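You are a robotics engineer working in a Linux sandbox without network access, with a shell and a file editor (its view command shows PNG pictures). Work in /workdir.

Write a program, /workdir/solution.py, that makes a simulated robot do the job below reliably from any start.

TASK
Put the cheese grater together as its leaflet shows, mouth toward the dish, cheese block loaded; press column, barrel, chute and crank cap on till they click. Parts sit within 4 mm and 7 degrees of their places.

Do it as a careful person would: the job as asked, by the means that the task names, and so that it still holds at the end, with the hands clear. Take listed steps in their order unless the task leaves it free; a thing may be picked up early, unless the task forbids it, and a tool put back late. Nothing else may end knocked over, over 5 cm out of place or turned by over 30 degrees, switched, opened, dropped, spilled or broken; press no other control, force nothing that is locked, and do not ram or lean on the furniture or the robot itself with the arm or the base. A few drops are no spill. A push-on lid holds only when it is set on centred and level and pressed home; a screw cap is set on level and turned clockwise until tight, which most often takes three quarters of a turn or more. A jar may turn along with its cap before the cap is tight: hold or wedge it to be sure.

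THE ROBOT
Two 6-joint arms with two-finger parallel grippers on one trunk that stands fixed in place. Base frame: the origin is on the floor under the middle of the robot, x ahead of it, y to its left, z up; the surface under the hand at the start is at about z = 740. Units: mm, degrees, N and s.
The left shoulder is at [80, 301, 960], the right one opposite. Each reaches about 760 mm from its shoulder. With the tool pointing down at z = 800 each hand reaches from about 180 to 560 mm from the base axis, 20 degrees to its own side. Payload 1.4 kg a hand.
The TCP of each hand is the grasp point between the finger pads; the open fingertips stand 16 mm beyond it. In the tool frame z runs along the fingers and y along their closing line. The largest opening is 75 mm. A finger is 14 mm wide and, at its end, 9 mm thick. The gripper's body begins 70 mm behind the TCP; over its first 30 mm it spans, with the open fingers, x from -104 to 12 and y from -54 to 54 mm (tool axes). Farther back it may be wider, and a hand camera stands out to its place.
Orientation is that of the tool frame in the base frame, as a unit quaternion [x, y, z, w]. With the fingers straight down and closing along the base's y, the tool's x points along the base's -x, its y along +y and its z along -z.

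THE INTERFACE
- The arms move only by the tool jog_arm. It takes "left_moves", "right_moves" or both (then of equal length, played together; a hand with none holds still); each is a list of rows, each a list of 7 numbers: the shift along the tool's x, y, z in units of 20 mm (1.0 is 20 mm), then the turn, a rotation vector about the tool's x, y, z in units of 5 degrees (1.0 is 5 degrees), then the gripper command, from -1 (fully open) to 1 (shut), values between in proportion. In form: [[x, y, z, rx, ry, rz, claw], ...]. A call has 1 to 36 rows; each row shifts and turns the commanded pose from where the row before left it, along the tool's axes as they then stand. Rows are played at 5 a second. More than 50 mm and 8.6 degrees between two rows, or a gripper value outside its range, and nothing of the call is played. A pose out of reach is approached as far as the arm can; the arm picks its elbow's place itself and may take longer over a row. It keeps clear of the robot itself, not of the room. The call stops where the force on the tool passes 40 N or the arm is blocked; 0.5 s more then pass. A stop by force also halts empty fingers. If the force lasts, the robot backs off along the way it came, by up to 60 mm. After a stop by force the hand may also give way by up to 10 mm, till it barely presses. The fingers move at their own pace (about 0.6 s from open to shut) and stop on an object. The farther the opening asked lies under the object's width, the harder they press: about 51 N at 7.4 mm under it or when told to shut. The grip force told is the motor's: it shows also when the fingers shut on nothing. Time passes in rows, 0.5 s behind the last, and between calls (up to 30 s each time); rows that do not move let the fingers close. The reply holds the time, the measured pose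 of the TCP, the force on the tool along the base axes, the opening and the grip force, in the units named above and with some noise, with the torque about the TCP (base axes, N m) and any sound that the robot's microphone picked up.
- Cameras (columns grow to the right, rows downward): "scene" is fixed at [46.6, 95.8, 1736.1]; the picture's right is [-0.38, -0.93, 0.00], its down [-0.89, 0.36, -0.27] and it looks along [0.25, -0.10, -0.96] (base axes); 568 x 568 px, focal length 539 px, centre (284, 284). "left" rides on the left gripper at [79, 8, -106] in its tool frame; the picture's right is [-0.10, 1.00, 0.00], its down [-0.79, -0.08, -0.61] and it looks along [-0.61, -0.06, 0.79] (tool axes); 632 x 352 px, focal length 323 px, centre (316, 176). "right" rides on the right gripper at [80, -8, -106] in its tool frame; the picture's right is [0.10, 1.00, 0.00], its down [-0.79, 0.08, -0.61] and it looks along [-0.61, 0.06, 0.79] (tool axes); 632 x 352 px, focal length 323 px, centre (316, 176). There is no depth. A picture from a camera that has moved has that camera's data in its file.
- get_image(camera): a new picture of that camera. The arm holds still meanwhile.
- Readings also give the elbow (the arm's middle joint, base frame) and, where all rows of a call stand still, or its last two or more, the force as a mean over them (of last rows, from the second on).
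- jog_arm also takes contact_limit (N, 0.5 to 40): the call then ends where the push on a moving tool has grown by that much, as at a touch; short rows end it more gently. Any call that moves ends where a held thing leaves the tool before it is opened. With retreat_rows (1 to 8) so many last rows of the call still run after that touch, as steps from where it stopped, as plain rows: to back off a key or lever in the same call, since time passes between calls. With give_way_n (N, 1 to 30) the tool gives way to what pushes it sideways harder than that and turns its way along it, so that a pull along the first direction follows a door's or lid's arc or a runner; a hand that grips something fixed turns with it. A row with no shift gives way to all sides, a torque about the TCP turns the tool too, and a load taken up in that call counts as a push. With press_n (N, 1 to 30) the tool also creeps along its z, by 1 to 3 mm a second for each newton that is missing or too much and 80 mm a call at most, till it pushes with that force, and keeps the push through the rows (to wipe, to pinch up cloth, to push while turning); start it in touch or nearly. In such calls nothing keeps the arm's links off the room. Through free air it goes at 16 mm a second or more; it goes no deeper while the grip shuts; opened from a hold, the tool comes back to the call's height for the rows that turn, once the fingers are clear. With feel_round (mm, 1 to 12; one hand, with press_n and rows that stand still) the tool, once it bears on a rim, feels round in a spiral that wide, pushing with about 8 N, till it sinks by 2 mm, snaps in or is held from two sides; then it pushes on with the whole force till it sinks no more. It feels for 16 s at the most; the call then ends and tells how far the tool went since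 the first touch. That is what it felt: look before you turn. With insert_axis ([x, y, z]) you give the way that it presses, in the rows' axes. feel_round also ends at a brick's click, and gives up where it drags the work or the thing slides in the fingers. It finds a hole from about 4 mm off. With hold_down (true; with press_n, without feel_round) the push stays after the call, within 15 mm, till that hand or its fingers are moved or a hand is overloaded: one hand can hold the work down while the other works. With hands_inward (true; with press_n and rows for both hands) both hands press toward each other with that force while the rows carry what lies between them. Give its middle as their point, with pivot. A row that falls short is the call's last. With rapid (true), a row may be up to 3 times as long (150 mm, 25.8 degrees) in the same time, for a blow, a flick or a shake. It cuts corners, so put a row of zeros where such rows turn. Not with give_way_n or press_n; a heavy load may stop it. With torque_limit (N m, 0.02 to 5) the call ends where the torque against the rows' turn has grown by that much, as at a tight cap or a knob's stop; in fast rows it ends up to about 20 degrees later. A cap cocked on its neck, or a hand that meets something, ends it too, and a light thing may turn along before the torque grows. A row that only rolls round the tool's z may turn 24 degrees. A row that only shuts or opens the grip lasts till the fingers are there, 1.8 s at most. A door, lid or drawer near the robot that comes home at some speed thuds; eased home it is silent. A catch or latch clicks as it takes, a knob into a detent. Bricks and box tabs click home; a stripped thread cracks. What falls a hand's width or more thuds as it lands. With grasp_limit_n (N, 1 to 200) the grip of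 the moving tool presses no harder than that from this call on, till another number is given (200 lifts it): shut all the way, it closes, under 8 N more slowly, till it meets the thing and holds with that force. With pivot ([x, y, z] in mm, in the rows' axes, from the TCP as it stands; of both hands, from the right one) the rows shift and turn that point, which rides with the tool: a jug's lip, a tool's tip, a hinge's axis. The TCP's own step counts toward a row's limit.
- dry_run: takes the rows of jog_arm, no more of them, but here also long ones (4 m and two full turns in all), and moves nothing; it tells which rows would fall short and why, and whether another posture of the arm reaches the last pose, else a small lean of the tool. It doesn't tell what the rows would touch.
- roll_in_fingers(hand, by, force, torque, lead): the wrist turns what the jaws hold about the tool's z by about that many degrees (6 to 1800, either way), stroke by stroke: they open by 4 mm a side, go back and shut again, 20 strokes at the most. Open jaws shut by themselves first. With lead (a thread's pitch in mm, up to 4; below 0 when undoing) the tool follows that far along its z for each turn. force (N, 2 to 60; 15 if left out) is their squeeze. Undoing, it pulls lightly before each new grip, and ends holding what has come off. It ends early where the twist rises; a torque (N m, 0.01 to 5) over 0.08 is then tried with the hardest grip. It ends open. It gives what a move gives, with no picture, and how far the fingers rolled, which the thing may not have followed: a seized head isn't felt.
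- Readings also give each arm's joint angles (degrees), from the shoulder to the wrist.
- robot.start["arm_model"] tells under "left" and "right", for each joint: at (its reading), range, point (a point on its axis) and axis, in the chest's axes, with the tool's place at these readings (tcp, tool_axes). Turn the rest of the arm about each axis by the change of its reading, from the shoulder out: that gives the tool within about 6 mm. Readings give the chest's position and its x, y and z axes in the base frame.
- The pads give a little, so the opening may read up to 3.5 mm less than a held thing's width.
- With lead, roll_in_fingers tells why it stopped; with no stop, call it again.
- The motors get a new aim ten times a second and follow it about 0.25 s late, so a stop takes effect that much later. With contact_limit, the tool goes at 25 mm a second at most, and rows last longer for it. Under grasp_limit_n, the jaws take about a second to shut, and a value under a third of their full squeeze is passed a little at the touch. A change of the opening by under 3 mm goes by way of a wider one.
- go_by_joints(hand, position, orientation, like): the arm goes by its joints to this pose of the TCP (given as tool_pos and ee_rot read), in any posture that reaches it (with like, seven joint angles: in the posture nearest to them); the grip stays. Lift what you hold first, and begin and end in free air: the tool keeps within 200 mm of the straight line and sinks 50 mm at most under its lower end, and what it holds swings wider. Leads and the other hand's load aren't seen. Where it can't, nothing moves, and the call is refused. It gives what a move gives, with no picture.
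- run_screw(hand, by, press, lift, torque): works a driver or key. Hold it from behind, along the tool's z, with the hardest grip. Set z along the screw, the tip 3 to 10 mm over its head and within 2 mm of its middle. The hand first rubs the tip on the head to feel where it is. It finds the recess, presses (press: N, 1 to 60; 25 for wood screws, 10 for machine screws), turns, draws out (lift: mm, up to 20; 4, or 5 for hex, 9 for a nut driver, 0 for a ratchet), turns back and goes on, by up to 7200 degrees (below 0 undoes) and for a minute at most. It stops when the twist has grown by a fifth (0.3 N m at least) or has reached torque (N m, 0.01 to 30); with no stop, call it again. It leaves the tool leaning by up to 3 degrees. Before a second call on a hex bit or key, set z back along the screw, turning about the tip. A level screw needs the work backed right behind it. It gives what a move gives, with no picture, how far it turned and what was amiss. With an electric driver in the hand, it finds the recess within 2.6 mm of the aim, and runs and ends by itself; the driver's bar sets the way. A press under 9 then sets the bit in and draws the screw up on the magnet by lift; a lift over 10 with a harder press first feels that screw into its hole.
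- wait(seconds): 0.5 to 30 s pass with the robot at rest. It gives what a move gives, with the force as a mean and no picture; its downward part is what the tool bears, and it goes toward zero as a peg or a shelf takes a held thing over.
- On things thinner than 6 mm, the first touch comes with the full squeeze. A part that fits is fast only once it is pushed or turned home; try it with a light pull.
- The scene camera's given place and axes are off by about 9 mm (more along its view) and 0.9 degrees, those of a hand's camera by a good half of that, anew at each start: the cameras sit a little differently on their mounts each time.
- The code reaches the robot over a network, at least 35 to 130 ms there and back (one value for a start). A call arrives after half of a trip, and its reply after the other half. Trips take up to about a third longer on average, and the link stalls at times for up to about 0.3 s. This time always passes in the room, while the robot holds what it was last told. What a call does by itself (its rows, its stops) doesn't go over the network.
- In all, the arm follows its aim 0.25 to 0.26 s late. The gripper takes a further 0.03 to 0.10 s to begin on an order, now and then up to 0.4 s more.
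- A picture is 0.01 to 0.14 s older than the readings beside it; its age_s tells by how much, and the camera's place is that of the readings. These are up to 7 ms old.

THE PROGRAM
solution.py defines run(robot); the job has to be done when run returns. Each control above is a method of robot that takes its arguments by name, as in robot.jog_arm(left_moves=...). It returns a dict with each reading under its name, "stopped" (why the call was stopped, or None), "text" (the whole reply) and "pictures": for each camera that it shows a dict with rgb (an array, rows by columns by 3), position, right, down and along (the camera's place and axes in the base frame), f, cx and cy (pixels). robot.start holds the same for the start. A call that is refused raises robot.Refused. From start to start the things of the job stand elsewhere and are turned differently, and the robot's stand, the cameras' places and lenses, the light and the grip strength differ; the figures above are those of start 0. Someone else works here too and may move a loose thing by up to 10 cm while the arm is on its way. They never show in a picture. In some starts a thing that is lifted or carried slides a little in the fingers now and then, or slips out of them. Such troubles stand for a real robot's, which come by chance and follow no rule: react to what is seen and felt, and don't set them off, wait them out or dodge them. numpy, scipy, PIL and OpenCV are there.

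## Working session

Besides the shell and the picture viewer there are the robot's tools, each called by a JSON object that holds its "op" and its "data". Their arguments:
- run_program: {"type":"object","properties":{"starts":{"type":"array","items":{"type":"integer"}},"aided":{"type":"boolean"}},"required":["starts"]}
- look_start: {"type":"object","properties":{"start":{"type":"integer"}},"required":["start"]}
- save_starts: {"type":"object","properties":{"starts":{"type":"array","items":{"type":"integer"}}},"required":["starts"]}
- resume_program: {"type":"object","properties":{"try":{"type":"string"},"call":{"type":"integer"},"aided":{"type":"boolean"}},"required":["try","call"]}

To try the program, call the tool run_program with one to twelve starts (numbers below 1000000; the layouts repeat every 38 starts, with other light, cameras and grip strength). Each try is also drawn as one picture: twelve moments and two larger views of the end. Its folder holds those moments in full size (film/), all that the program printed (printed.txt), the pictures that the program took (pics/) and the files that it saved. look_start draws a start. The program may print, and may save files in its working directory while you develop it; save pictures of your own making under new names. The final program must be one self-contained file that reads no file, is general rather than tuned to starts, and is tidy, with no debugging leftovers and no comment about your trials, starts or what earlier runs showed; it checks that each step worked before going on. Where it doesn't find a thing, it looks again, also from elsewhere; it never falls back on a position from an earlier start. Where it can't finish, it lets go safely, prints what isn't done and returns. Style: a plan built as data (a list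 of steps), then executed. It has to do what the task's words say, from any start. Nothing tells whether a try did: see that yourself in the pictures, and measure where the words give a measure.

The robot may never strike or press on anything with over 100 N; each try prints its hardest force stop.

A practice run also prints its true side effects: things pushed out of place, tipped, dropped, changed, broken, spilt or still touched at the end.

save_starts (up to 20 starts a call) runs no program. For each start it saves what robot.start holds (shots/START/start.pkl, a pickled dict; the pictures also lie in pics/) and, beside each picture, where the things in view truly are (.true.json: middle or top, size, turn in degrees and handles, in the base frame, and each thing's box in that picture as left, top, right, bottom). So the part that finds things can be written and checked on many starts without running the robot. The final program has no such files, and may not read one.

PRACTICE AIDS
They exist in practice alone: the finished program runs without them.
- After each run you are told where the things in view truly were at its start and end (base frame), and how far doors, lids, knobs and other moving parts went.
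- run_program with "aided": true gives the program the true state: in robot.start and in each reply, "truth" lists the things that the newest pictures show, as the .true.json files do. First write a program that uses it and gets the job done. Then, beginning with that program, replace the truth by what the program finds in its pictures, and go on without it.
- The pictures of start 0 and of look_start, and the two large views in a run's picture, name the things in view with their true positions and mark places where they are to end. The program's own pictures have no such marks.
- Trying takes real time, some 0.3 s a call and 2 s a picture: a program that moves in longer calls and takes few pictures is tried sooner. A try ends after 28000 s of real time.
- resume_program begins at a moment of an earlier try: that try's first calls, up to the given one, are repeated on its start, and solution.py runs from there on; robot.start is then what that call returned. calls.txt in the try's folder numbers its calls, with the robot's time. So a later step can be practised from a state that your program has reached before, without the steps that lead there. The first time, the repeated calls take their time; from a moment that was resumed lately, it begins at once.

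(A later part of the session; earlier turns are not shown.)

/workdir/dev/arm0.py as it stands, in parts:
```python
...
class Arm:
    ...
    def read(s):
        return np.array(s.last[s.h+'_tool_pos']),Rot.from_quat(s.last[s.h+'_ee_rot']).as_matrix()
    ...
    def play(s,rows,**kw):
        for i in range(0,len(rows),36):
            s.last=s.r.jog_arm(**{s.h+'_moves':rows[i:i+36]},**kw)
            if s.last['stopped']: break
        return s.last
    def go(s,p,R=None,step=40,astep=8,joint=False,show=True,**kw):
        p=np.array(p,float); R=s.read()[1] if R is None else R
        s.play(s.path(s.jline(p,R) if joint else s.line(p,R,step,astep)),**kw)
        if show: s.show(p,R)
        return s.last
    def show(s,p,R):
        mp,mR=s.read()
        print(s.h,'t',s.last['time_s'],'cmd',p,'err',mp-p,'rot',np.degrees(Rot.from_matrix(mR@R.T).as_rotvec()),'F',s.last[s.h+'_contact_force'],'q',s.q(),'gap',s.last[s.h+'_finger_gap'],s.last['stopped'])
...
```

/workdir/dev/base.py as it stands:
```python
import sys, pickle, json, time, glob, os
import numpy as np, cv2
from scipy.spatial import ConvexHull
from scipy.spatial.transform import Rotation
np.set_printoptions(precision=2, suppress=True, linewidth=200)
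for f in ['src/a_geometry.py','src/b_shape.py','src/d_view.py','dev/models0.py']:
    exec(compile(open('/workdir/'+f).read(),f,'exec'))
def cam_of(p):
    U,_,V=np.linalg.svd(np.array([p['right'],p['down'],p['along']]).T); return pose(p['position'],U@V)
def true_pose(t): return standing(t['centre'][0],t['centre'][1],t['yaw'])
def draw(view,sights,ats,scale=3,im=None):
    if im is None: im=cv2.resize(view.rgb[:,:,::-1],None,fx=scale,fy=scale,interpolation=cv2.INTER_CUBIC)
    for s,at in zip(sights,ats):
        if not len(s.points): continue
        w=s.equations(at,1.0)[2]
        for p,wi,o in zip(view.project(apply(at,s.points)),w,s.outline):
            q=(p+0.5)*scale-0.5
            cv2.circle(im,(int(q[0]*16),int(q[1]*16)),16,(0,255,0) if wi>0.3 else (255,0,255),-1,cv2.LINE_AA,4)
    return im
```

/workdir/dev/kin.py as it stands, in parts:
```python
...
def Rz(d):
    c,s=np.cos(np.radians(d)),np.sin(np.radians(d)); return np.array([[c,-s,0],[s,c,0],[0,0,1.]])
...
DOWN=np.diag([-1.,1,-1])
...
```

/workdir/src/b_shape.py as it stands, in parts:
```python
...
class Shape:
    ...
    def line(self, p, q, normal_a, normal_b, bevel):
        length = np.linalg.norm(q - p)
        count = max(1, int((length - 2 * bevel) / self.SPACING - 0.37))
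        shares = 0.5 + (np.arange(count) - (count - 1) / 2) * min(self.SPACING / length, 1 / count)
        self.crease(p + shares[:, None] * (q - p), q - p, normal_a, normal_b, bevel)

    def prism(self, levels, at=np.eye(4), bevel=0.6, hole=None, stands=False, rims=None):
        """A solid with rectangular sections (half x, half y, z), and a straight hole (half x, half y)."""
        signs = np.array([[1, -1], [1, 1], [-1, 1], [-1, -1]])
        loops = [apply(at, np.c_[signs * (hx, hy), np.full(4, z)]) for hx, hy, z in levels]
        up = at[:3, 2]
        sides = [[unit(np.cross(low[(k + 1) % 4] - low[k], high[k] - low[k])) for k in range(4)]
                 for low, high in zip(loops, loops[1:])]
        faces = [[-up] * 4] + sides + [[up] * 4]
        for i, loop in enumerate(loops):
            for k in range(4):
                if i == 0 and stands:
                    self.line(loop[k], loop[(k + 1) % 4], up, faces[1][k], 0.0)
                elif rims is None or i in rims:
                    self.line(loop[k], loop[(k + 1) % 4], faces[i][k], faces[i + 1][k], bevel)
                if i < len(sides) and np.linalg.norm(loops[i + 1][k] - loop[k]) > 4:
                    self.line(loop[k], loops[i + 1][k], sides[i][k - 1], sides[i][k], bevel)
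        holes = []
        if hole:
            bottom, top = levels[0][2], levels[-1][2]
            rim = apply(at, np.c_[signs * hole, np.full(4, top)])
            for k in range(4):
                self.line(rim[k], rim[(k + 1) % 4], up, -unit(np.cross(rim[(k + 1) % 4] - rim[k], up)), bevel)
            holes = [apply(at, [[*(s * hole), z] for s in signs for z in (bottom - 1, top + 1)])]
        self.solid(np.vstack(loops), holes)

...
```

View /workdir/view/a.png

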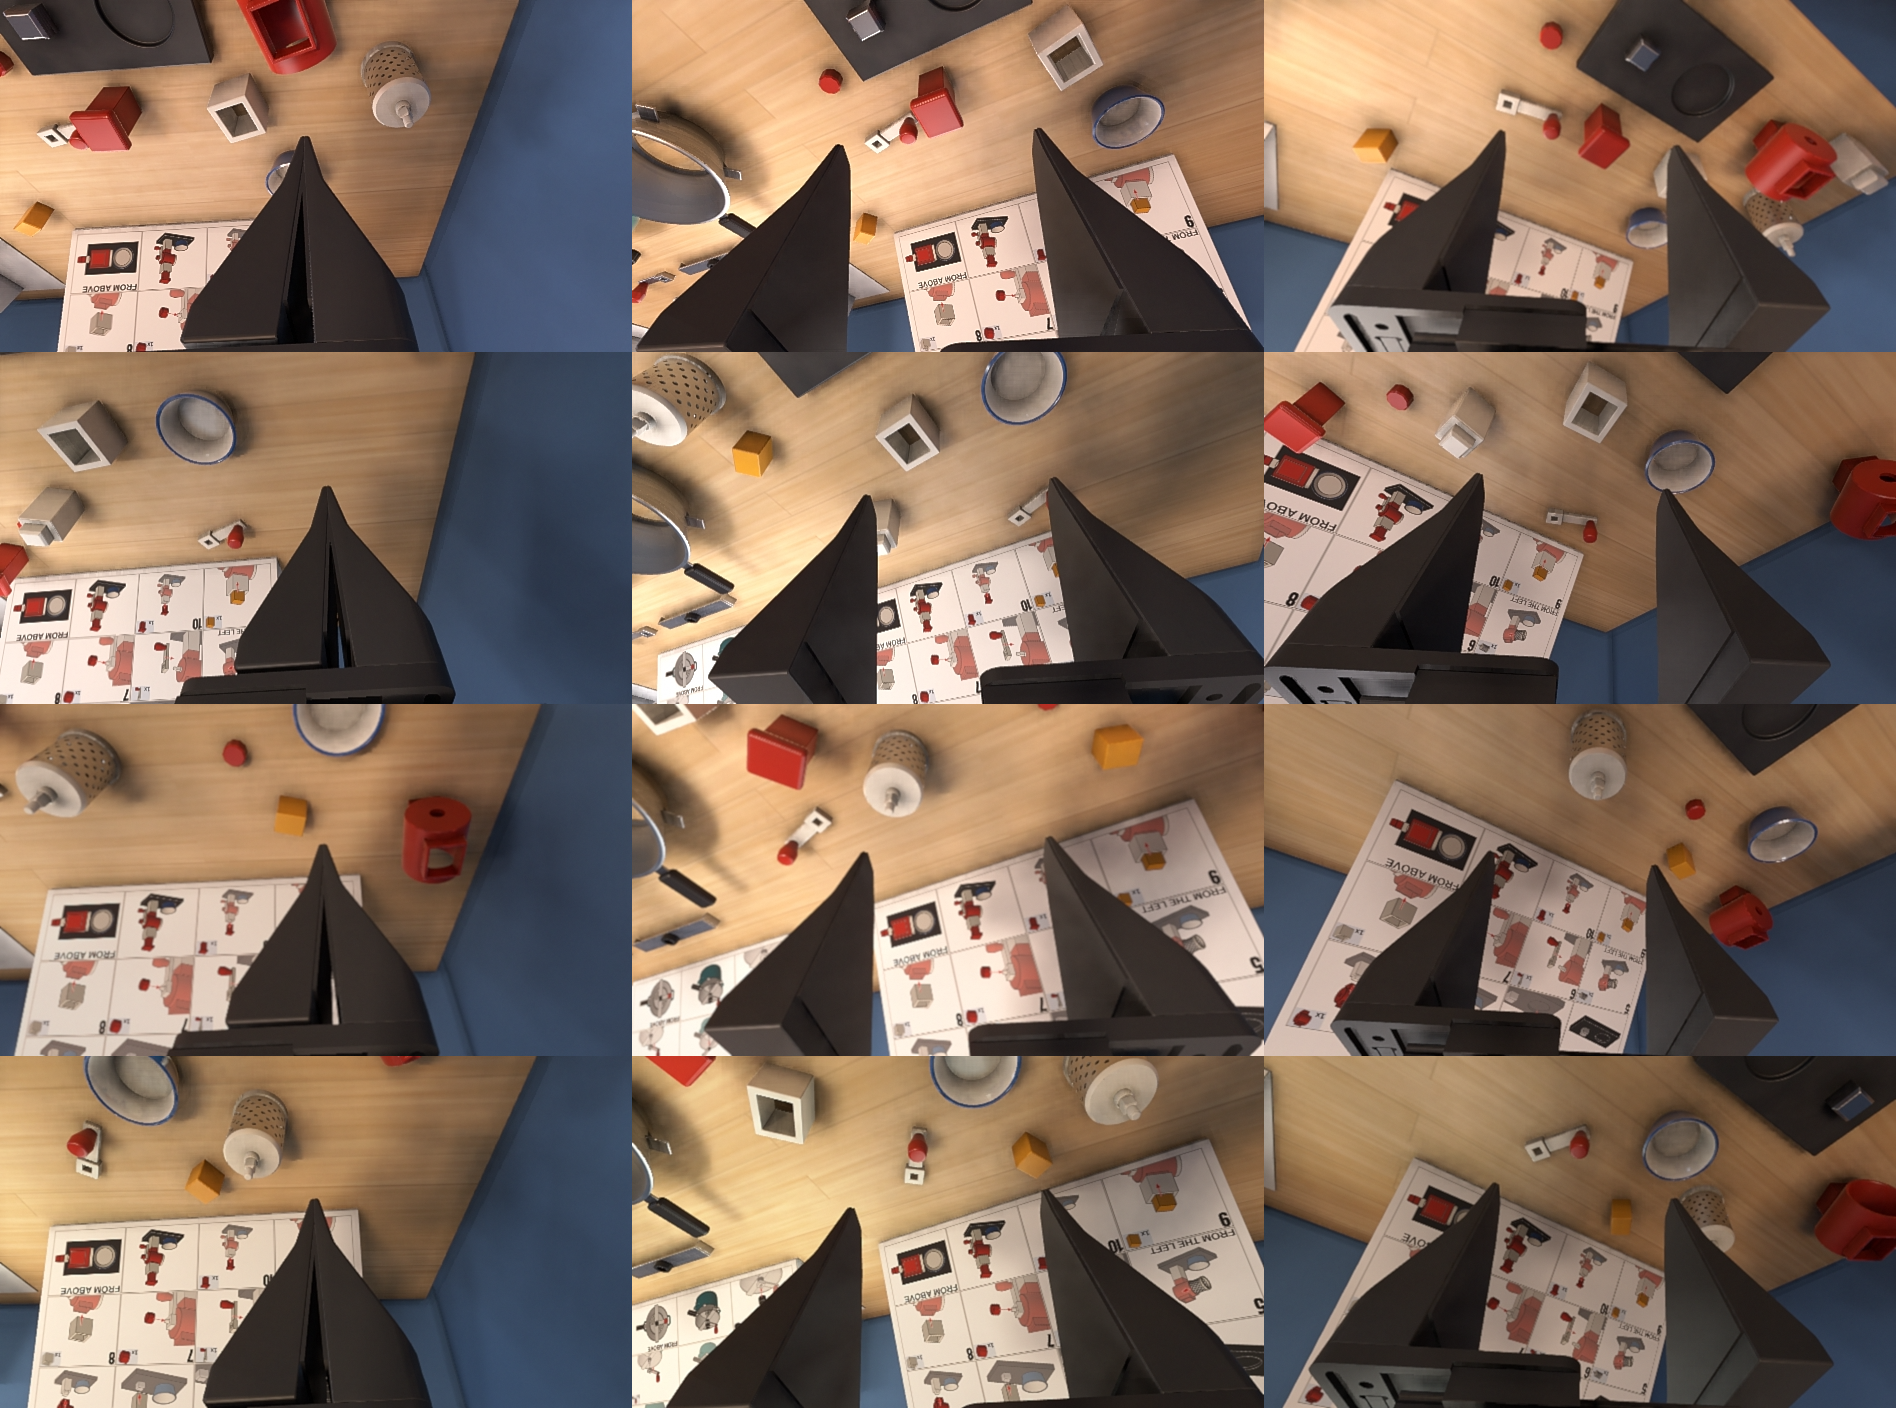

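```bash
cd /workdir; cp solution.py dev/probe_collect.py; cat dev/kin.py dev/arm0.py > solution.py; cat >> solution.py <<'E'
def run(robot):
    a=Arm(robot,'left'); R=Rz(-70)@DOWN
    a.go([280,58,880],R,joint=True); a.go([280,58,820],R)
    robot.get_image(camera='left')
    r=a.go([280,58,750],R,contact_limit=8); print(r['text'])
    p,_=a.read(); a.go(p+[0,0,4],R); print('free',robot.wait(seconds=1)['left_contact_force'])
    a.g=1; a.play([[0,0,0,0,0,0,1]]*4); a.show(p,R); robot.get_image(camera='left')
    p,R=a.read(); a.go(p+[0,0,25],R,step=5); print('held',robot.wait(seconds=1)['left_contact_force']); robot.get_image(camera='left')
    a.go(p+[45,-40,25],Rz(-35)@R,step=5,astep=3); robot.get_image(camera='left'); robot.get_image(camera='scene')
    p,R=a.read(); a.go(p-[0,0,35],R,contact_limit=10)
    a.g=-1; a.play([[0,0,0,0,0,0,-1]]*4); a.go(p+[0,0,100],R)
    print(a.last['text'])
E
```

```text
(no output)
```

{"op": "run_program", "data": {"starts": [0], "aided": true}}

```text
start 0: the program ran to its end; ended at 23 s after 17 calls; force stops 0; side effects: none; picture: runs/008_start0/film.png
truly, at the start (base frame, mm): grater foot middle [272.0, 101.0, 758.0], turned -90.0 degrees; cheese dish middle [391.0, 176.0, 757.0], turned 102.0 degrees; grater drum middle [517.0, 74.0, 788.0], turned -111.0 degrees; grater crank middle [414.0, -1.0, 759.0], turned 148.0 degrees; cheese block middle [311.0, -155.0, 758.0], turned 77.0 degrees; cheese pusher middle [517.0, -130.0, 771.0], turned 15.0 degrees; grater column middle [254.0, 239.0, 774.0], turned 165.0 degrees; grater barrel middle [518.0, 299.0, 783.0], turned -96.0 degrees; crank cap middle [410.0, 351.0, 747.0], turned 65.0 degrees; feed chute middle [293.0, -88.0, 761.0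], turned 164.0 degrees; cast iron pot middle [335.0, -485.0, 778.0], turned -90.0 degrees; mill hopper middle [365.0, -280.0, 770.0], turned 0.0 degrees; cross bar middle [530.0, -460.0, 751.0], turned -180.0 degrees; sieve disc middle [300.0, -665.0, 751.0], turned 90.0 degrees; mill paddle middle [435.0, -670.0, 786.0], turned 120.0 degrees; mill crank middle [535.0, -641.0, 760.0], turned -90.0 degrees
truly, at the end (base frame, mm): grater foot middle [313.0, 64.0, 758.0], turned -99.0 degrees; cheese dish middle [391.0, 176.0, 757.0], turned 102.0 degrees; grater drum middle [517.0, 74.0, 788.0], turned -111.0 degrees; grater crank middle [414.0, -1.0, 759.0], turned 148.0 degrees; cheese block middle [311.0, -155.0, 758.0], turned 77.0 degrees; cheese pusher middle [517.0, -130.0, 771.0], turned 15.0 degrees; grater barrel middle [518.0, 299.0, 783.0], turned -96.0 degrees; crank cap middle [410.0, 351.0, 747.0], turned 65.0 degrees; feed chute middle [293.0, -88.0, 761.0], turned 164.0 degrees; cast iron pot middle [335.0, -485.0, 778.0], turned -90.0 degrees; mill hopper middle [365.0, -280.0, 770.0], turned 0.0 degrees; cross bar middle [530.0, -460.0, 751.0], turned -180.0 degrees; sieve disc middle [300.0, -665.0, 751.0], turned 90.0 degrees; mill paddle middle [435.0, -670.0, 786.0], turned 120.0 degrees; cheese grater leaflet middle [714.0, -17.0, 873.0], turned -90.0 degrees; mill crank middle [535.0, -641.0, 760.0], turned -90.0 degrees
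ight_ee_rot: [0.005, 1.0, -0.003, -0.006]
right_contact_force: [0.5, -0.2, -0.3]
right_wrist_torque: [0.02, 0.03, 0.0]
right_finger_gap: 75.0
right_grasp_force: 0.0
right_joint angles: [-17.0, 6.4, 0.0, 102.4, 71.7, 90.6, -16.3]
right_elbow: [106.6, -315.0, 1222.0]
left joints allow a turn about the tool's z of: [100.0, -140.0]
chest position: [0.1, -0.1, 959.9]
chest axes: [[1.0, 0.0, 0.0], [0.0, 1.0, 0.0], [0.0, 0.0, 1.0]]
stopped in row 2 (left hand): the force on the tool changed by as much as was asked; the commanded pose now lies on the row's line, as far along as the tool got
left t 7.0 cmd [282.2  55.  780.7] err [ 0.   0.3 -2.5] rot [-0.09  0.07 -0.46] F [-0.9, 0.2, -2.4] q [ 50.3  35.6 106.5  38.   89.9 -20.1] gap 75.1 None
free [0.1, 0.4, -1.4]
left t 10.5 cmd [282.2  55.  776.7] err [-7.  -1.9  1.9] rot [-0.78  2.08 -1.2 ] F [-0.7, -1.7, -0.1] q [ 50.6  35.5 106.5  38.7  87.9 -20.7] gap 24.7 None
left t 12.2 cmd [275.2  53.1 803.6] err [ 8.7  2.  -6.3] rot [ 0.79 -2.42 -0.82] F [2.1, 2.4, -15.3] q [ 50.5  33.1 105.3  41.4  90.2 -21.5] gap 22.8 None
held [2.5, 1.6, -14.1]
left t 16.9 cmd [320.2  13.1 803.6] err [-12.    5.5   3.4] rot [0.59 2.34 6.45] F [-6.4, 6.4, -9.8] q [ 52.2  40.9  89.4  53.1  86.8 -47.7] gap 22.0 None
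left t 19.1 cmd [308.2  18.6 772. ] err [-2.2 -5.7  9.9] rot [-0.94  0.73 -0.69] F [-1.5, -0.4, -2.2] q [ 52.5  43.8  90.5  48.8  85.7 -48.1] gap 22.1 stopped in row 1 (left hand): the force on the tool changed by as much as was asked; the commanded pose now lies on the row's line, as far along as the tool got
left t 22.7 cmd [308.2  18.6 907. ] err [ 2.3 -5.2 -2.1] rot [-1.59 -0.27 -0.51] F [0.6, -0.6, -0.8] q [ 52.2  34.   77.3  70.7  86.3 -48.2] gap 74.8 None
time_s: 22.7
left_tool_pos: [310.5, 13.4, 904.9]
left_ee_rot: [0.767, 0.64, -0.033, -0.019]
left_contact_force: [0.6, -0.6, -0.8]
left_wrist_torque: [-0.1, -0.03, 0.0]
left_finger_gap: 74.8
left_grasp_force: 0.1
left_joint angles: [52.2, 34.0, 0.0, 77.3, 70.7, 86.3, -48.2]
left_elbow: [164.4, 168.7, 1180.8]
right_tool_pos: [301.2, -388.4, 960.3]
right_ee_rot: [0.005, 1.0, -0.003, -0.006]
right_contact_force: [0.1, -0.8, 0.0]
right_wrist_torque: [-0.02, 0.01, 0.01]
right_finger_gap: 75.0
right_grasp_force: 0.0
right_joint angles: [-17.0, 6.4, 0.0, 102.4, 71.7, 90.6, -16.3]
right_elbow: [106.6, -315.0, 1222.0]
left joints allow a turn about the tool's z of: [70.0, -170.0]
chest position: [0.1, -0.1, 959.9]
chest axes: [[1.0, 0.0, 0.0], [0.0, 1.0, 0.0], [0.0, 0.0, 1.0]]
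```

View /workdir/runs/008_start0/film.png

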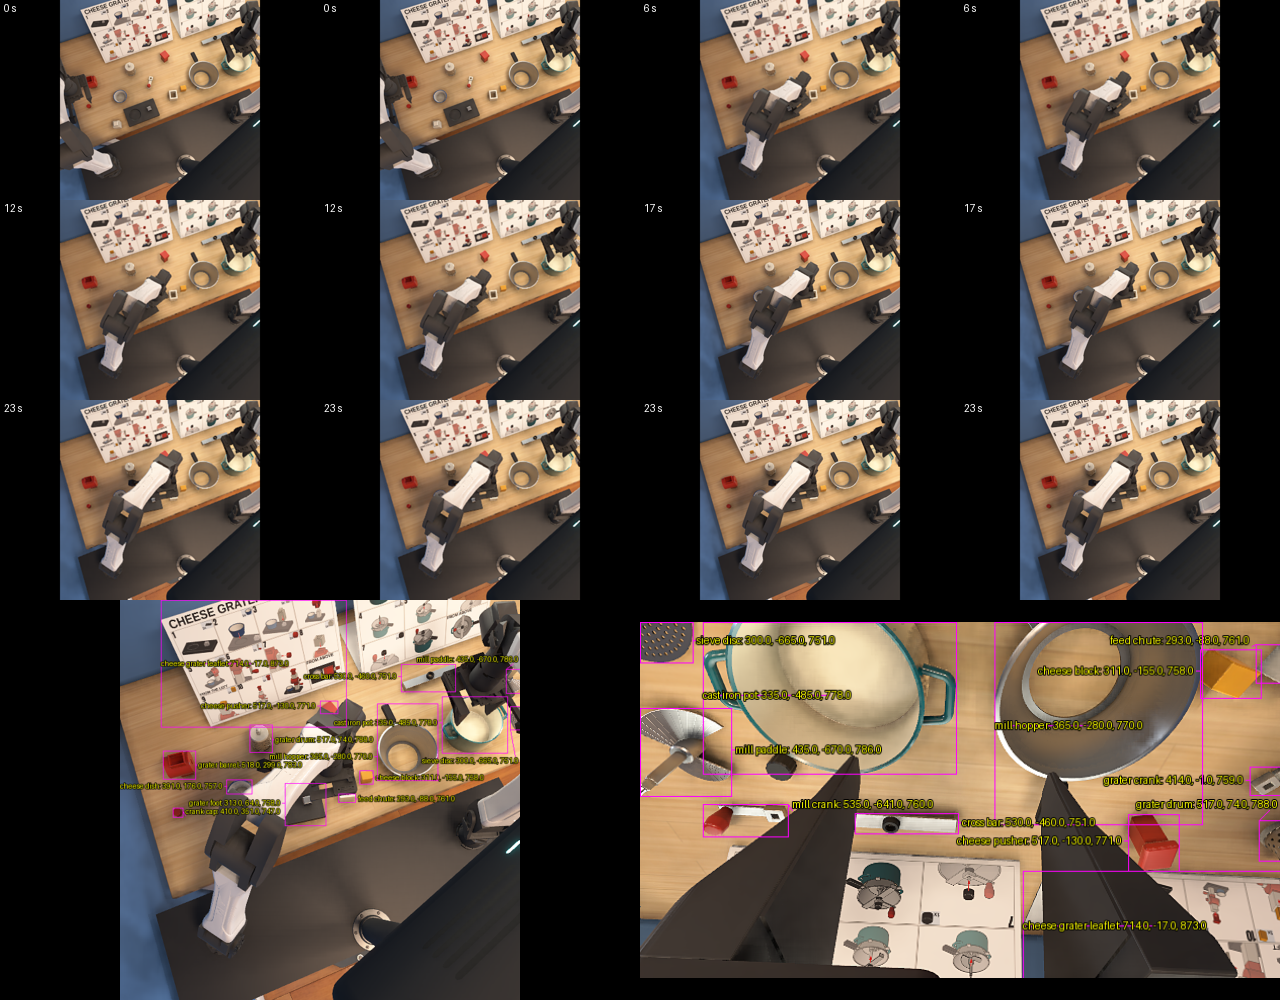

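```bash
cd /workdir; ls runs/008_start0 runs/008_start0/pics runs/008_start0/film; head -c 700 runs/008_start0/printed.txt
```

```text
runs/008_start0:
calls.txt
film
film.png
pics
printed.txt
solution.py

runs/008_start0/film:
00_0s.png
01_0s.png
02_6s.png
03_6s.png
04_12s.png
05_12s.png
06_17s.png
07_17s.png
08_23s.png
09_23s.png
10_23s.png
11_23s.png

runs/008_start0/pics:
000_left.json
000_left.png
000_right.json
000_right.png
000_scene.json
000_scene.png
003_left.json
003_left.png
009_left.json
009_left.png
013_left.json
013_left.png
015_left.json
015_left.png
016_scene.json
016_scene.png
left t 2.4 cmd [280.  58. 880.] err [-1.9  1.   2.8] rot [-0.08  0.48  1.03] F [0.1, -0.6, 0.7] q [ 50.1  24.   97.8  58.5  89.5 -18.9] gap 75.1 None
left t 3.4 cmd [280.  58. 820.] err [-2.8  2.   0.6] rot [ 0.66  0.94 -0.21] F [-1.6, -0.5, 2.2] q [ 50.3  30.  104.3  46.8  89.7 -19.9] gap 75.1 None
left t 6.3 cmd [280.  58. 750.] err [ 2.2 -3.  26.7] rot [-0.25  0.04 -0.46] F [0.5, -1.4, 2.9] q [ 50.3  35.6 106.7  37.6  89.8 -20.2] gap 75.1 stopped in row 2 (left hand): the force on the tool changed by as much as was asked; the commanded pose now lies on the row's line, as far along as the tool got
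time_s: 6.3
left_tool_pos: [282.2, 55.0, 776.7]
left_ee_rot: [0.577, 0.817, -0.002, 0.001]
le
```

```bash
cd /workdir
mkdir -p dev/old; cp src/*.py dev/old/; cat runs/008_start0/pics/003_left.json; python -c "import scipy,cv2,numpy;print(scipy.__version__,cv2.__version__,numpy.__version__)"
cat > src/a_geometry.py <<'E'
# ---------------------------------------------------------------- poses
# A pose is a 4 x 4 matrix; a step is a shift (mm) and a rotation vector (degrees).

X, Y, Z = np.eye(3)
HERE = np.eye(4)
DOWN = np.diag([-1.0, 1.0, -1.0, 1.0])
TABLE = 740.0


def unit(v):
    v = np.asarray(v, float)
    return v / np.maximum(norm(v, axis=-1, keepdims=True), 1e-12)


def pose(position=(0, 0, 0), rotation=np.eye(3)):
    T = np.zeros(np.broadcast_shapes(np.shape(position)[:-1], np.shape(rotation)[:-2]) + (4, 4))
    T[..., :3, :3], T[..., :3, 3], T[..., 3, 3] = rotation, position, 1
    return T


def turning(vectors):
    matrices = Rotation.from_rotvec(np.radians(vectors).reshape(-1, 3)).as_matrix()
    return matrices.reshape(np.shape(vectors)[:-1] + (3, 3))


def shift(x=0.0, y=0.0, z=0.0):
    return pose(np.stack(np.broadcast_arrays(x, y, z), -1))


def spin(axis, degrees):
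    return pose(rotation=turning(np.multiply.outer(degrees, axis)))


def apply(T, points):
    if np.ndim(points) == 1:
        return T[..., :3, :3] @ points + T[..., :3, 3]
    return points @ np.swapaxes(T[..., :3, :3], -1, -2) + T[..., None, :3, 3]


def from_step(step):
    step = np.asarray(step, float)
    return pose(step[..., :3], turning(step[..., 3:]))


def to_step(T):
    return np.r_[T[:3, 3], np.degrees(Rotation.from_matrix(T[:3, :3]).as_rotvec())]


def apart(A, B):
    """Distance and angle between poses."""
    cosine = (np.sum(A[..., :3, :3] * B[..., :3, :3], (-1, -2)) - 1) / 2
    return norm(A[..., :3, 3] - B[..., :3, 3], axis=-1), np.degrees(np.arccos(np.clip(cosine, -1, 1)))


def adjoint(T):
    """Carries a small step from a frame into the frame in which that one has pose T."""
    R, p = T[:3, :3], T[:3, 3]
    A = np.zeros((6, 6))
    A[:3, :3] = A[3:, 3:] = R
    A[:3, 3:] = np.radians(np.cross(p, R.T).T)
    return A


def standing(x, y, yaw):
    return shift(x, y, TABLE) @ spin(Z, yaw)


def yaw_of(T):
    return np.degrees(np.arctan2(T[..., 1, 0], T[..., 0, 0]))


def grid(*axes):
    return np.stack(np.meshgrid(*axes, indexing="ij"), -1).reshape(-1, len(axes))


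# ---------------------------------------------------------------- the arms' linkage

SIDES = {"left": 1, "right": -1}
LOWEST = np.array([-148.0, -88, 2, -88, 2, -118])
HIGHEST = np.array([173.0, 118, 175, 88, 178, 118])
UPPER_ARM, FOREARM, WRIST, HAND = np.array([[0, 0, 264], [-60, 0, 245], [0, 0, 74], [44, 0, 166.3]])


def shoulder(side):
    return np.array([60.0, 300.0 * side, 960.0])


def joint_axes(side):
    return np.array([-side * Z, Y, Y, Y, -side * X, -side * Z])


def linkage(side, q):
    """The frames of the six joints and of the TCP at these joint angles."""
    T, frames = HERE, []
    angles = np.moveaxis(q - np.array([0, 0, 0, 0, 90, 0]), -1, 0)
    for link, axis, angle in zip((shoulder(side), 20 * X, UPPER_ARM, FOREARM, WRIST, 0 * X), joint_axes(side), angles):
        T = T @ pose(link, turning(np.multiply.outer(angle, axis)))
        frames.append(T)
    return frames + [T @ pose(HAND)]


def joints_for(side, T):
    """The joint angles that put the TCP at T; not a number where it is out of reach."""
    wrist = apply(T, -HAND) - shoulder(side)
    swing = np.arctan2(wrist[..., 1], wrist[..., 0])
    M = turning(np.multiply.outer(-np.degrees(swing), Z)) @ T[..., :3, :3]
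    lean = np.arcsin(np.clip(-M[..., 1, 2], -1, 1))
    pitch = (np.arctan2(M[..., 0, 2], M[..., 2, 2]) + 1) % (2 * np.pi) - 1
    roll = np.arctan2(M[..., 1, 0], M[..., 1, 1])
    out = norm(wrist[..., :2], axis=-1) - 20 - WRIST[2] * np.sin(pitch)
    up = wrist[..., 2] - WRIST[2] * np.cos(pitch)
    a, b = norm(UPPER_ARM), norm(FOREARM)
    cosine = (out ** 2 + up ** 2 - a * a - b * b) / (2 * a * b)
    bend = np.arccos(np.where(np.abs(cosine) < 1, cosine, np.nan))
    lift = np.arctan2(out, up) - np.arctan2(b * np.sin(bend), a + b * cosine)
    elbow = bend - np.arctan2(FOREARM[0], FOREARM[2])
    angles = [-side * swing, lift, elbow, pitch - lift - elbow, np.pi / 2 - side * lean, -side * roll]
    return np.degrees(np.stack(angles, -1))


def leeway(q):
    """Degrees left to the nearest joint stop, or to an arm that is stretched or a wrist that is lined up."""
    room = np.minimum(q - LOWEST - [0, 0, 24, 0, 8, 0], HIGHEST - q - [0, 0, 0, 0, 8, 0])
    return np.nan_to_num(room.min(-1), nan=-99)
E
sed -i 's/np\.linalg\.norm/norm/g; s/at=np.eye(4)/at=HERE/' src/b_shape.py src/d_view.py
sed -i 's/^import numpy as np, cv2$/import numpy as np, cv2\nfrom numpy.linalg import inv, norm/' dev/base.py
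cd dev; python - <<'E'
from base import *
import kin
D,C,o=pickle.load(open('ba5b.pkl','rb')); print({k:round(float(v),1) for k,v in D.items()})
P,M=pickle.load(open('fing.pkl','rb'))
for s in [1,2,3,5,7,16]:
    L=pickle.load(open(f'../runs/007_start{s}/log.pkl','rb')); st=pickle.load(open(f'../shots/{s}/start.pkl','rb')); err=[]
    for e in L:
        h=e['h']; r=e['read']; T=pose(r[h+'_tool_pos'],Rotation.from_quat(r[h+'_ee_rot']).as_matrix()); q=joints_for(SIDES[h],T)
        E0=inv(pose(st[h+'_tool_pos'],Rotation.from_quat(st[h+'_ee_rot']).as_matrix()))@cam_of(st['pictures'][h])
        err.append(np.r_[q-np.array(r[h+'_joint angles'])[[0,1,3,4,5,6]],apart(linkage(SIDES[h],q)[-1],T)[0],to_step(inv(T)@cam_of(e['pic'])@inv(E0))])
    print(s,np.abs(err).max(0),np.std(err,0)[7:],to_step(E0),e['pic']['f'])
t=time.time()
for i in range(100): linkage(1,q)
print(time.time()-t)
E
```

```text
{"position": [259.3, 136.7, 928.2], "right": [0.9698, 0.2438, -0.0095], "down": [0.1997, -0.7706, 0.6053], "along": [0.1402, -0.5889, -0.796], "f": 322.6, "cx": 316.0, "cy": 176.0, "age_s": 0.035}1.16.1 4.12.0 2.3.5
{'fh': 17.2, 'fb': 2.7, 'fpx': 45.0, 'fp': 11.1, 'fpc': 2.2, 'fph': 35.6, 'frx': -35.6, 'frr': 29.8, 'frd': 4.0, 'fl': 85.0, 'fw': 49.9, 'dr0': 25.3, 'dr1': 36.0, 'dh': 34.0, 'dw': 3.1, 'dz': 0.1, 'df': 4.8, 'dfr': 24.8, 'cw': 17.0, 'ch': 54.0, 'cp': 11.0, 'cpc': 1.9, 'cH': 68.8, 'cb': 0.7, 'br': 29.4, 'bl': 32.0, 'bz': 48.1, 'bi': 26.6, 'bh': 6.4, 'bnx': 19.7, 'bny': 16.9, 'bnh': 86.1, 'bno': 4.4, 'bnw': 3.0, 'bsx': 16.7, 'bso': 4.0, 'bsy': 16.1, 'rr': 25.0, 'rf': 27.3, 'rfh': 9.7, 'rh': 68.8, 'rc': 2.4, 'rk': 6.0, 'rkh': 76.3, 'rs': 4.0, 'rsh': 85.0, 'rp': 3.4, 'rH': 96.0, 'rt': 64.1, 'kx': -25.2, 'kw': 11.0, 'kh': 9.9, 'ko': 4.4, 'ka': 8.1, 'kah': 5.8, 'ke': 34.9, 'kkx':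 26.2, 'kr0': 5.3, 'kr1': 10.0, 'kz1': 26.5, 'kr2': 8.5, 'kH': 37.7, 'pr': 10.2, 'ph': 14.7, 'pb': 1.3, 'ux': 23.5, 'uy': 20.4, 'uh': 42.7, 'uix': 16.9, 'uiy': 13.9, 'ub': 0.6, 'ex': 14.9, 'ey': 11.9, 'eh': 35.8, 'eb': 1.3, 'sx': 21.7, 'sy': 18.7, 'sh': 61.6, 'sz': 50.2, 'six': 15.8, 'siy': 13.1, 'sb': 3.4}
1 [0.11 0.17 0.31 0.25 0.1  0.13 0.   1.63 1.11 0.48 0.12 0.13 0.07] [0.43 0.49 0.18 0.06 0.04 0.04] [  79.64   -7.96 -106.39  -30.55  -27.71   81.13] 322.6
2 [0.08 0.22 0.35 0.21 0.1  0.1  0.   1.25 1.1  0.52 0.22 0.37 0.17] [0.58 0.35 0.21 0.1  0.09 0.08] [  79.23   -7.62 -106.34  -30.46  -27.5    81.09] 322.6
3 [0.1  0.13 0.13 0.14 0.11 0.15 0.   2.7  0.95 0.65 0.18 0.3  0.1 ] [1.18 0.3  0.27 0.06 0.13 0.05] [  79.59   -7.23 -106.43  -30.66  -27.65   81.02] 322.6
5 [0.09 0.17 0.24 0.24 0.1  0.09 0.   1.38 1.45 0.7  0.15 0.12 0.14] [0.71 0.54 0.29 0.06 0.06 0.05] [  78.84   -8.33 -106.13  -30.6   -27.8    81.05] 322.6
7 [0.09 0.15 0.26 0.22 0.12 0.15 0.   1.44 1.14 0.57 0.3  0.28 0.17] [0.56 0.58 0.22 0.08 0.11 0.06] [  79.62   -7.23 -106.21  -30.46  -27.78   80.98] 322.6
16 [0.11 0.09 0.14 0.13 0.11 0.12 0.   1.19 1.22 0.45 0.13 0.21 0.13] [0.43 0.5  0.15 0.06 0.07 0.05] [  78.89   -7.65 -106.29  -30.68  -27.72   81.11] 322.6
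0.01436161994934082
```

```bash
cd /workdir/dev; python - <<'E'
from base import *
for h in SIDES:
    m=[]
    for s in range(40):
        st=pickle.load(open(f'../shots/{s}/start.pkl','rb'))
        m.append(to_step(inv(pose(st[h+'_tool_pos'],Rotation.from_quat(st[h+'_ee_rot']).as_matrix()))@cam_of(st['pictures'][h])))
    print(h,np.mean(m,0),np.std(m,0),st['pictures'][h]['f'])
P,M=pickle.load(open('fing.pkl','rb'))
for h in SIDES:
    m=np.array([M[k] for k in M if k[1]==h]); print(h,m.mean(0),m.std(0))
st=pickle.load(open('../shots/3/start.pkl','rb')); print(st['arm_model']['left'])
E
cd ..; python - <<'E'
import cv2,numpy as np
a=cv2.imread('/workdir/runs/008_start0/film/08_23s.png'); b=cv2.imread('/workdir/runs/008_start0/film/00_0s.png'); print(a.shape)
cv2.imwrite('/workdir/view/a.png',np.hstack([cv2.resize(b[0:260,380:568],None,fx=3,fy=3,interpolation=cv2.INTER_CUBIC),cv2.resize(a[150:410,130:390],None,fx=3,fy=3,interpolation=cv2.INTER_CUBIC)]))
E
```

```text
left [  79.57    7.76 -107.2   -28.42  -31.37   91.78] [0.97 0.81 0.29 0.09 0.08 0.07] 322.6
right [  79.49   -7.83 -106.16  -30.57  -27.7    81.1 ] [0.46 0.45 0.27 0.07 0.08 0.06] 322.6
left [-0.65 -0.36  2.66 -0.    0.    0.15] [2.42 2.93 6.38 0.23 0.2  0.29]
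right [-0.32 -0.16  0.24  0.01  0.07 -0.01] [2.23 2.74 6.28 0.22 0.17 0.24]
{'at': [-1.46, 7.76, 0.0, 100.72, 71.12, 89.61, -2.06], 'range': [[-148.0, 173.0], [-88.0, 118.0], [0.0, 0.0], [2.0, 175.0], [-88.0, 88.0], [2.0, 178.0], [-118.0, 118.0]], 'point': [[60.0, 300.0, -40.9], [80.0, 300.5, 0.0], [80.0, 300.5, 0.0], [115.6, 301.4, 261.6], [366.9, 307.8, 240.8], [406.9, 308.8, 167.1], [367.7, 307.6, 131.5]], 'axis': [[0.0, 0.0, -1.0], [-0.0254, 0.9997, 0.0], [0.0, 0.0, 0.0], [-0.0254, 0.9997, 0.0], [-0.0254, 0.9997, 0.0], [0.9997, 0.0254, 0.007], [-0.0072, 0.0067, 1.0]], 'slides': [False, False, False, False, False, False, False], 'tcp': [324.7, 307.2, 0.2], 'tool_axes': [[-0.9999, 0.0105, -0.0073], [0.0105, 0.9999, -0.0066], [0.0072, -0.0067, -1.0]]}
(400, 640, 3)Traceback (most recent call last):
  File "<stdin>", line 3, in <module>
    return _nx.concatenate(arrs, 1, dtype=dtype, casting=casting)
           ~~~~~~~~~~~~~~~^^^^^^^^^^^^^^^^^^^^^^^^^^^^^^^^^^^^^^^
ValueError: all the input array dimensions except for the concatenation axis must match exactly, but along dimension 0, the array at index 0 has size 780 and the array at index 1 has size 750
```

View /workdir/view/a.png

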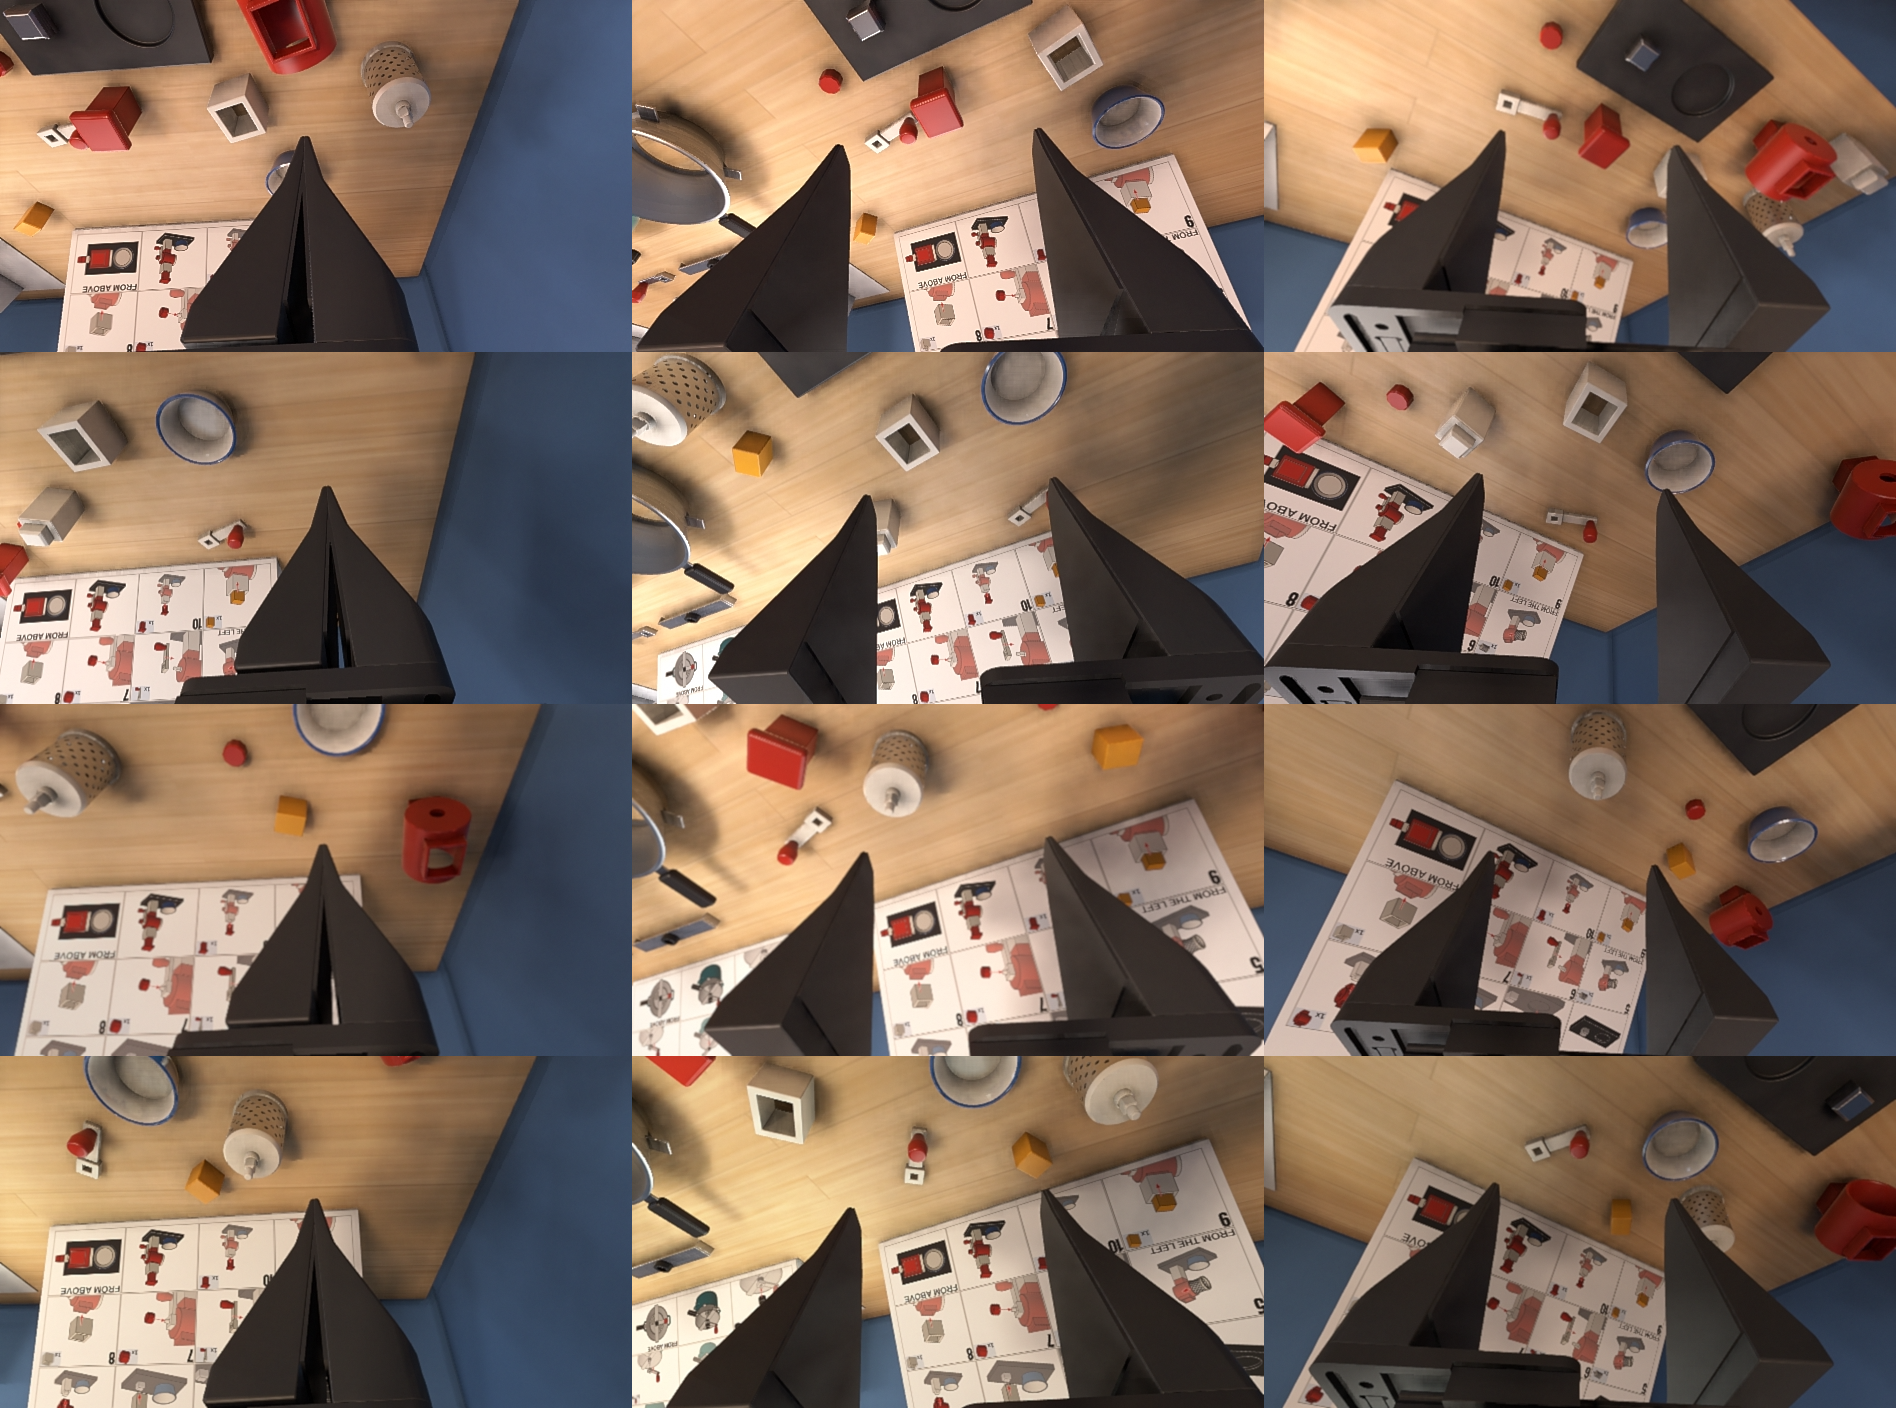

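```bash
cd /workdir; rm -f view/*.png; cd dev; python - <<'E'
from base import *
m={h:[] for h in SIDES}
for s in [1,2,3,5,7,16]:
    for e in pickle.load(open(f'../runs/007_start{s}/log.pkl','rb')):
        h=e['h']; r=e['read']; T=pose(r[h+'_tool_pos'],Rotation.from_quat(r[h+'_ee_rot']).as_matrix()); m[h].append(to_step(inv(T)@cam_of(e['pic'])))
for h in m: print(h,np.median(m[h],0),np.std(m[h],0))
# colour statistics
E
cd ..; python - <<'E'
import cv2,numpy as np,glob
ims=[cv2.imread(f'/workdir/shots/{s}/pics/000_scene.png') for s in (1,2,3,4,6,8)]
cv2.imwrite('/workdir/view/a.png',np.vstack([np.hstack(ims[:3]),np.hstack(ims[3:])]))
E
```

```text
left [  79.3     8.04 -107.16  -28.46  -31.33   91.76] [0.8  0.84 0.27 0.09 0.1  0.08]
right [  79.41   -7.75 -106.23  -30.59  -27.71   81.1 ] [0.33 0.41 0.2  0.1  0.08 0.07]
```

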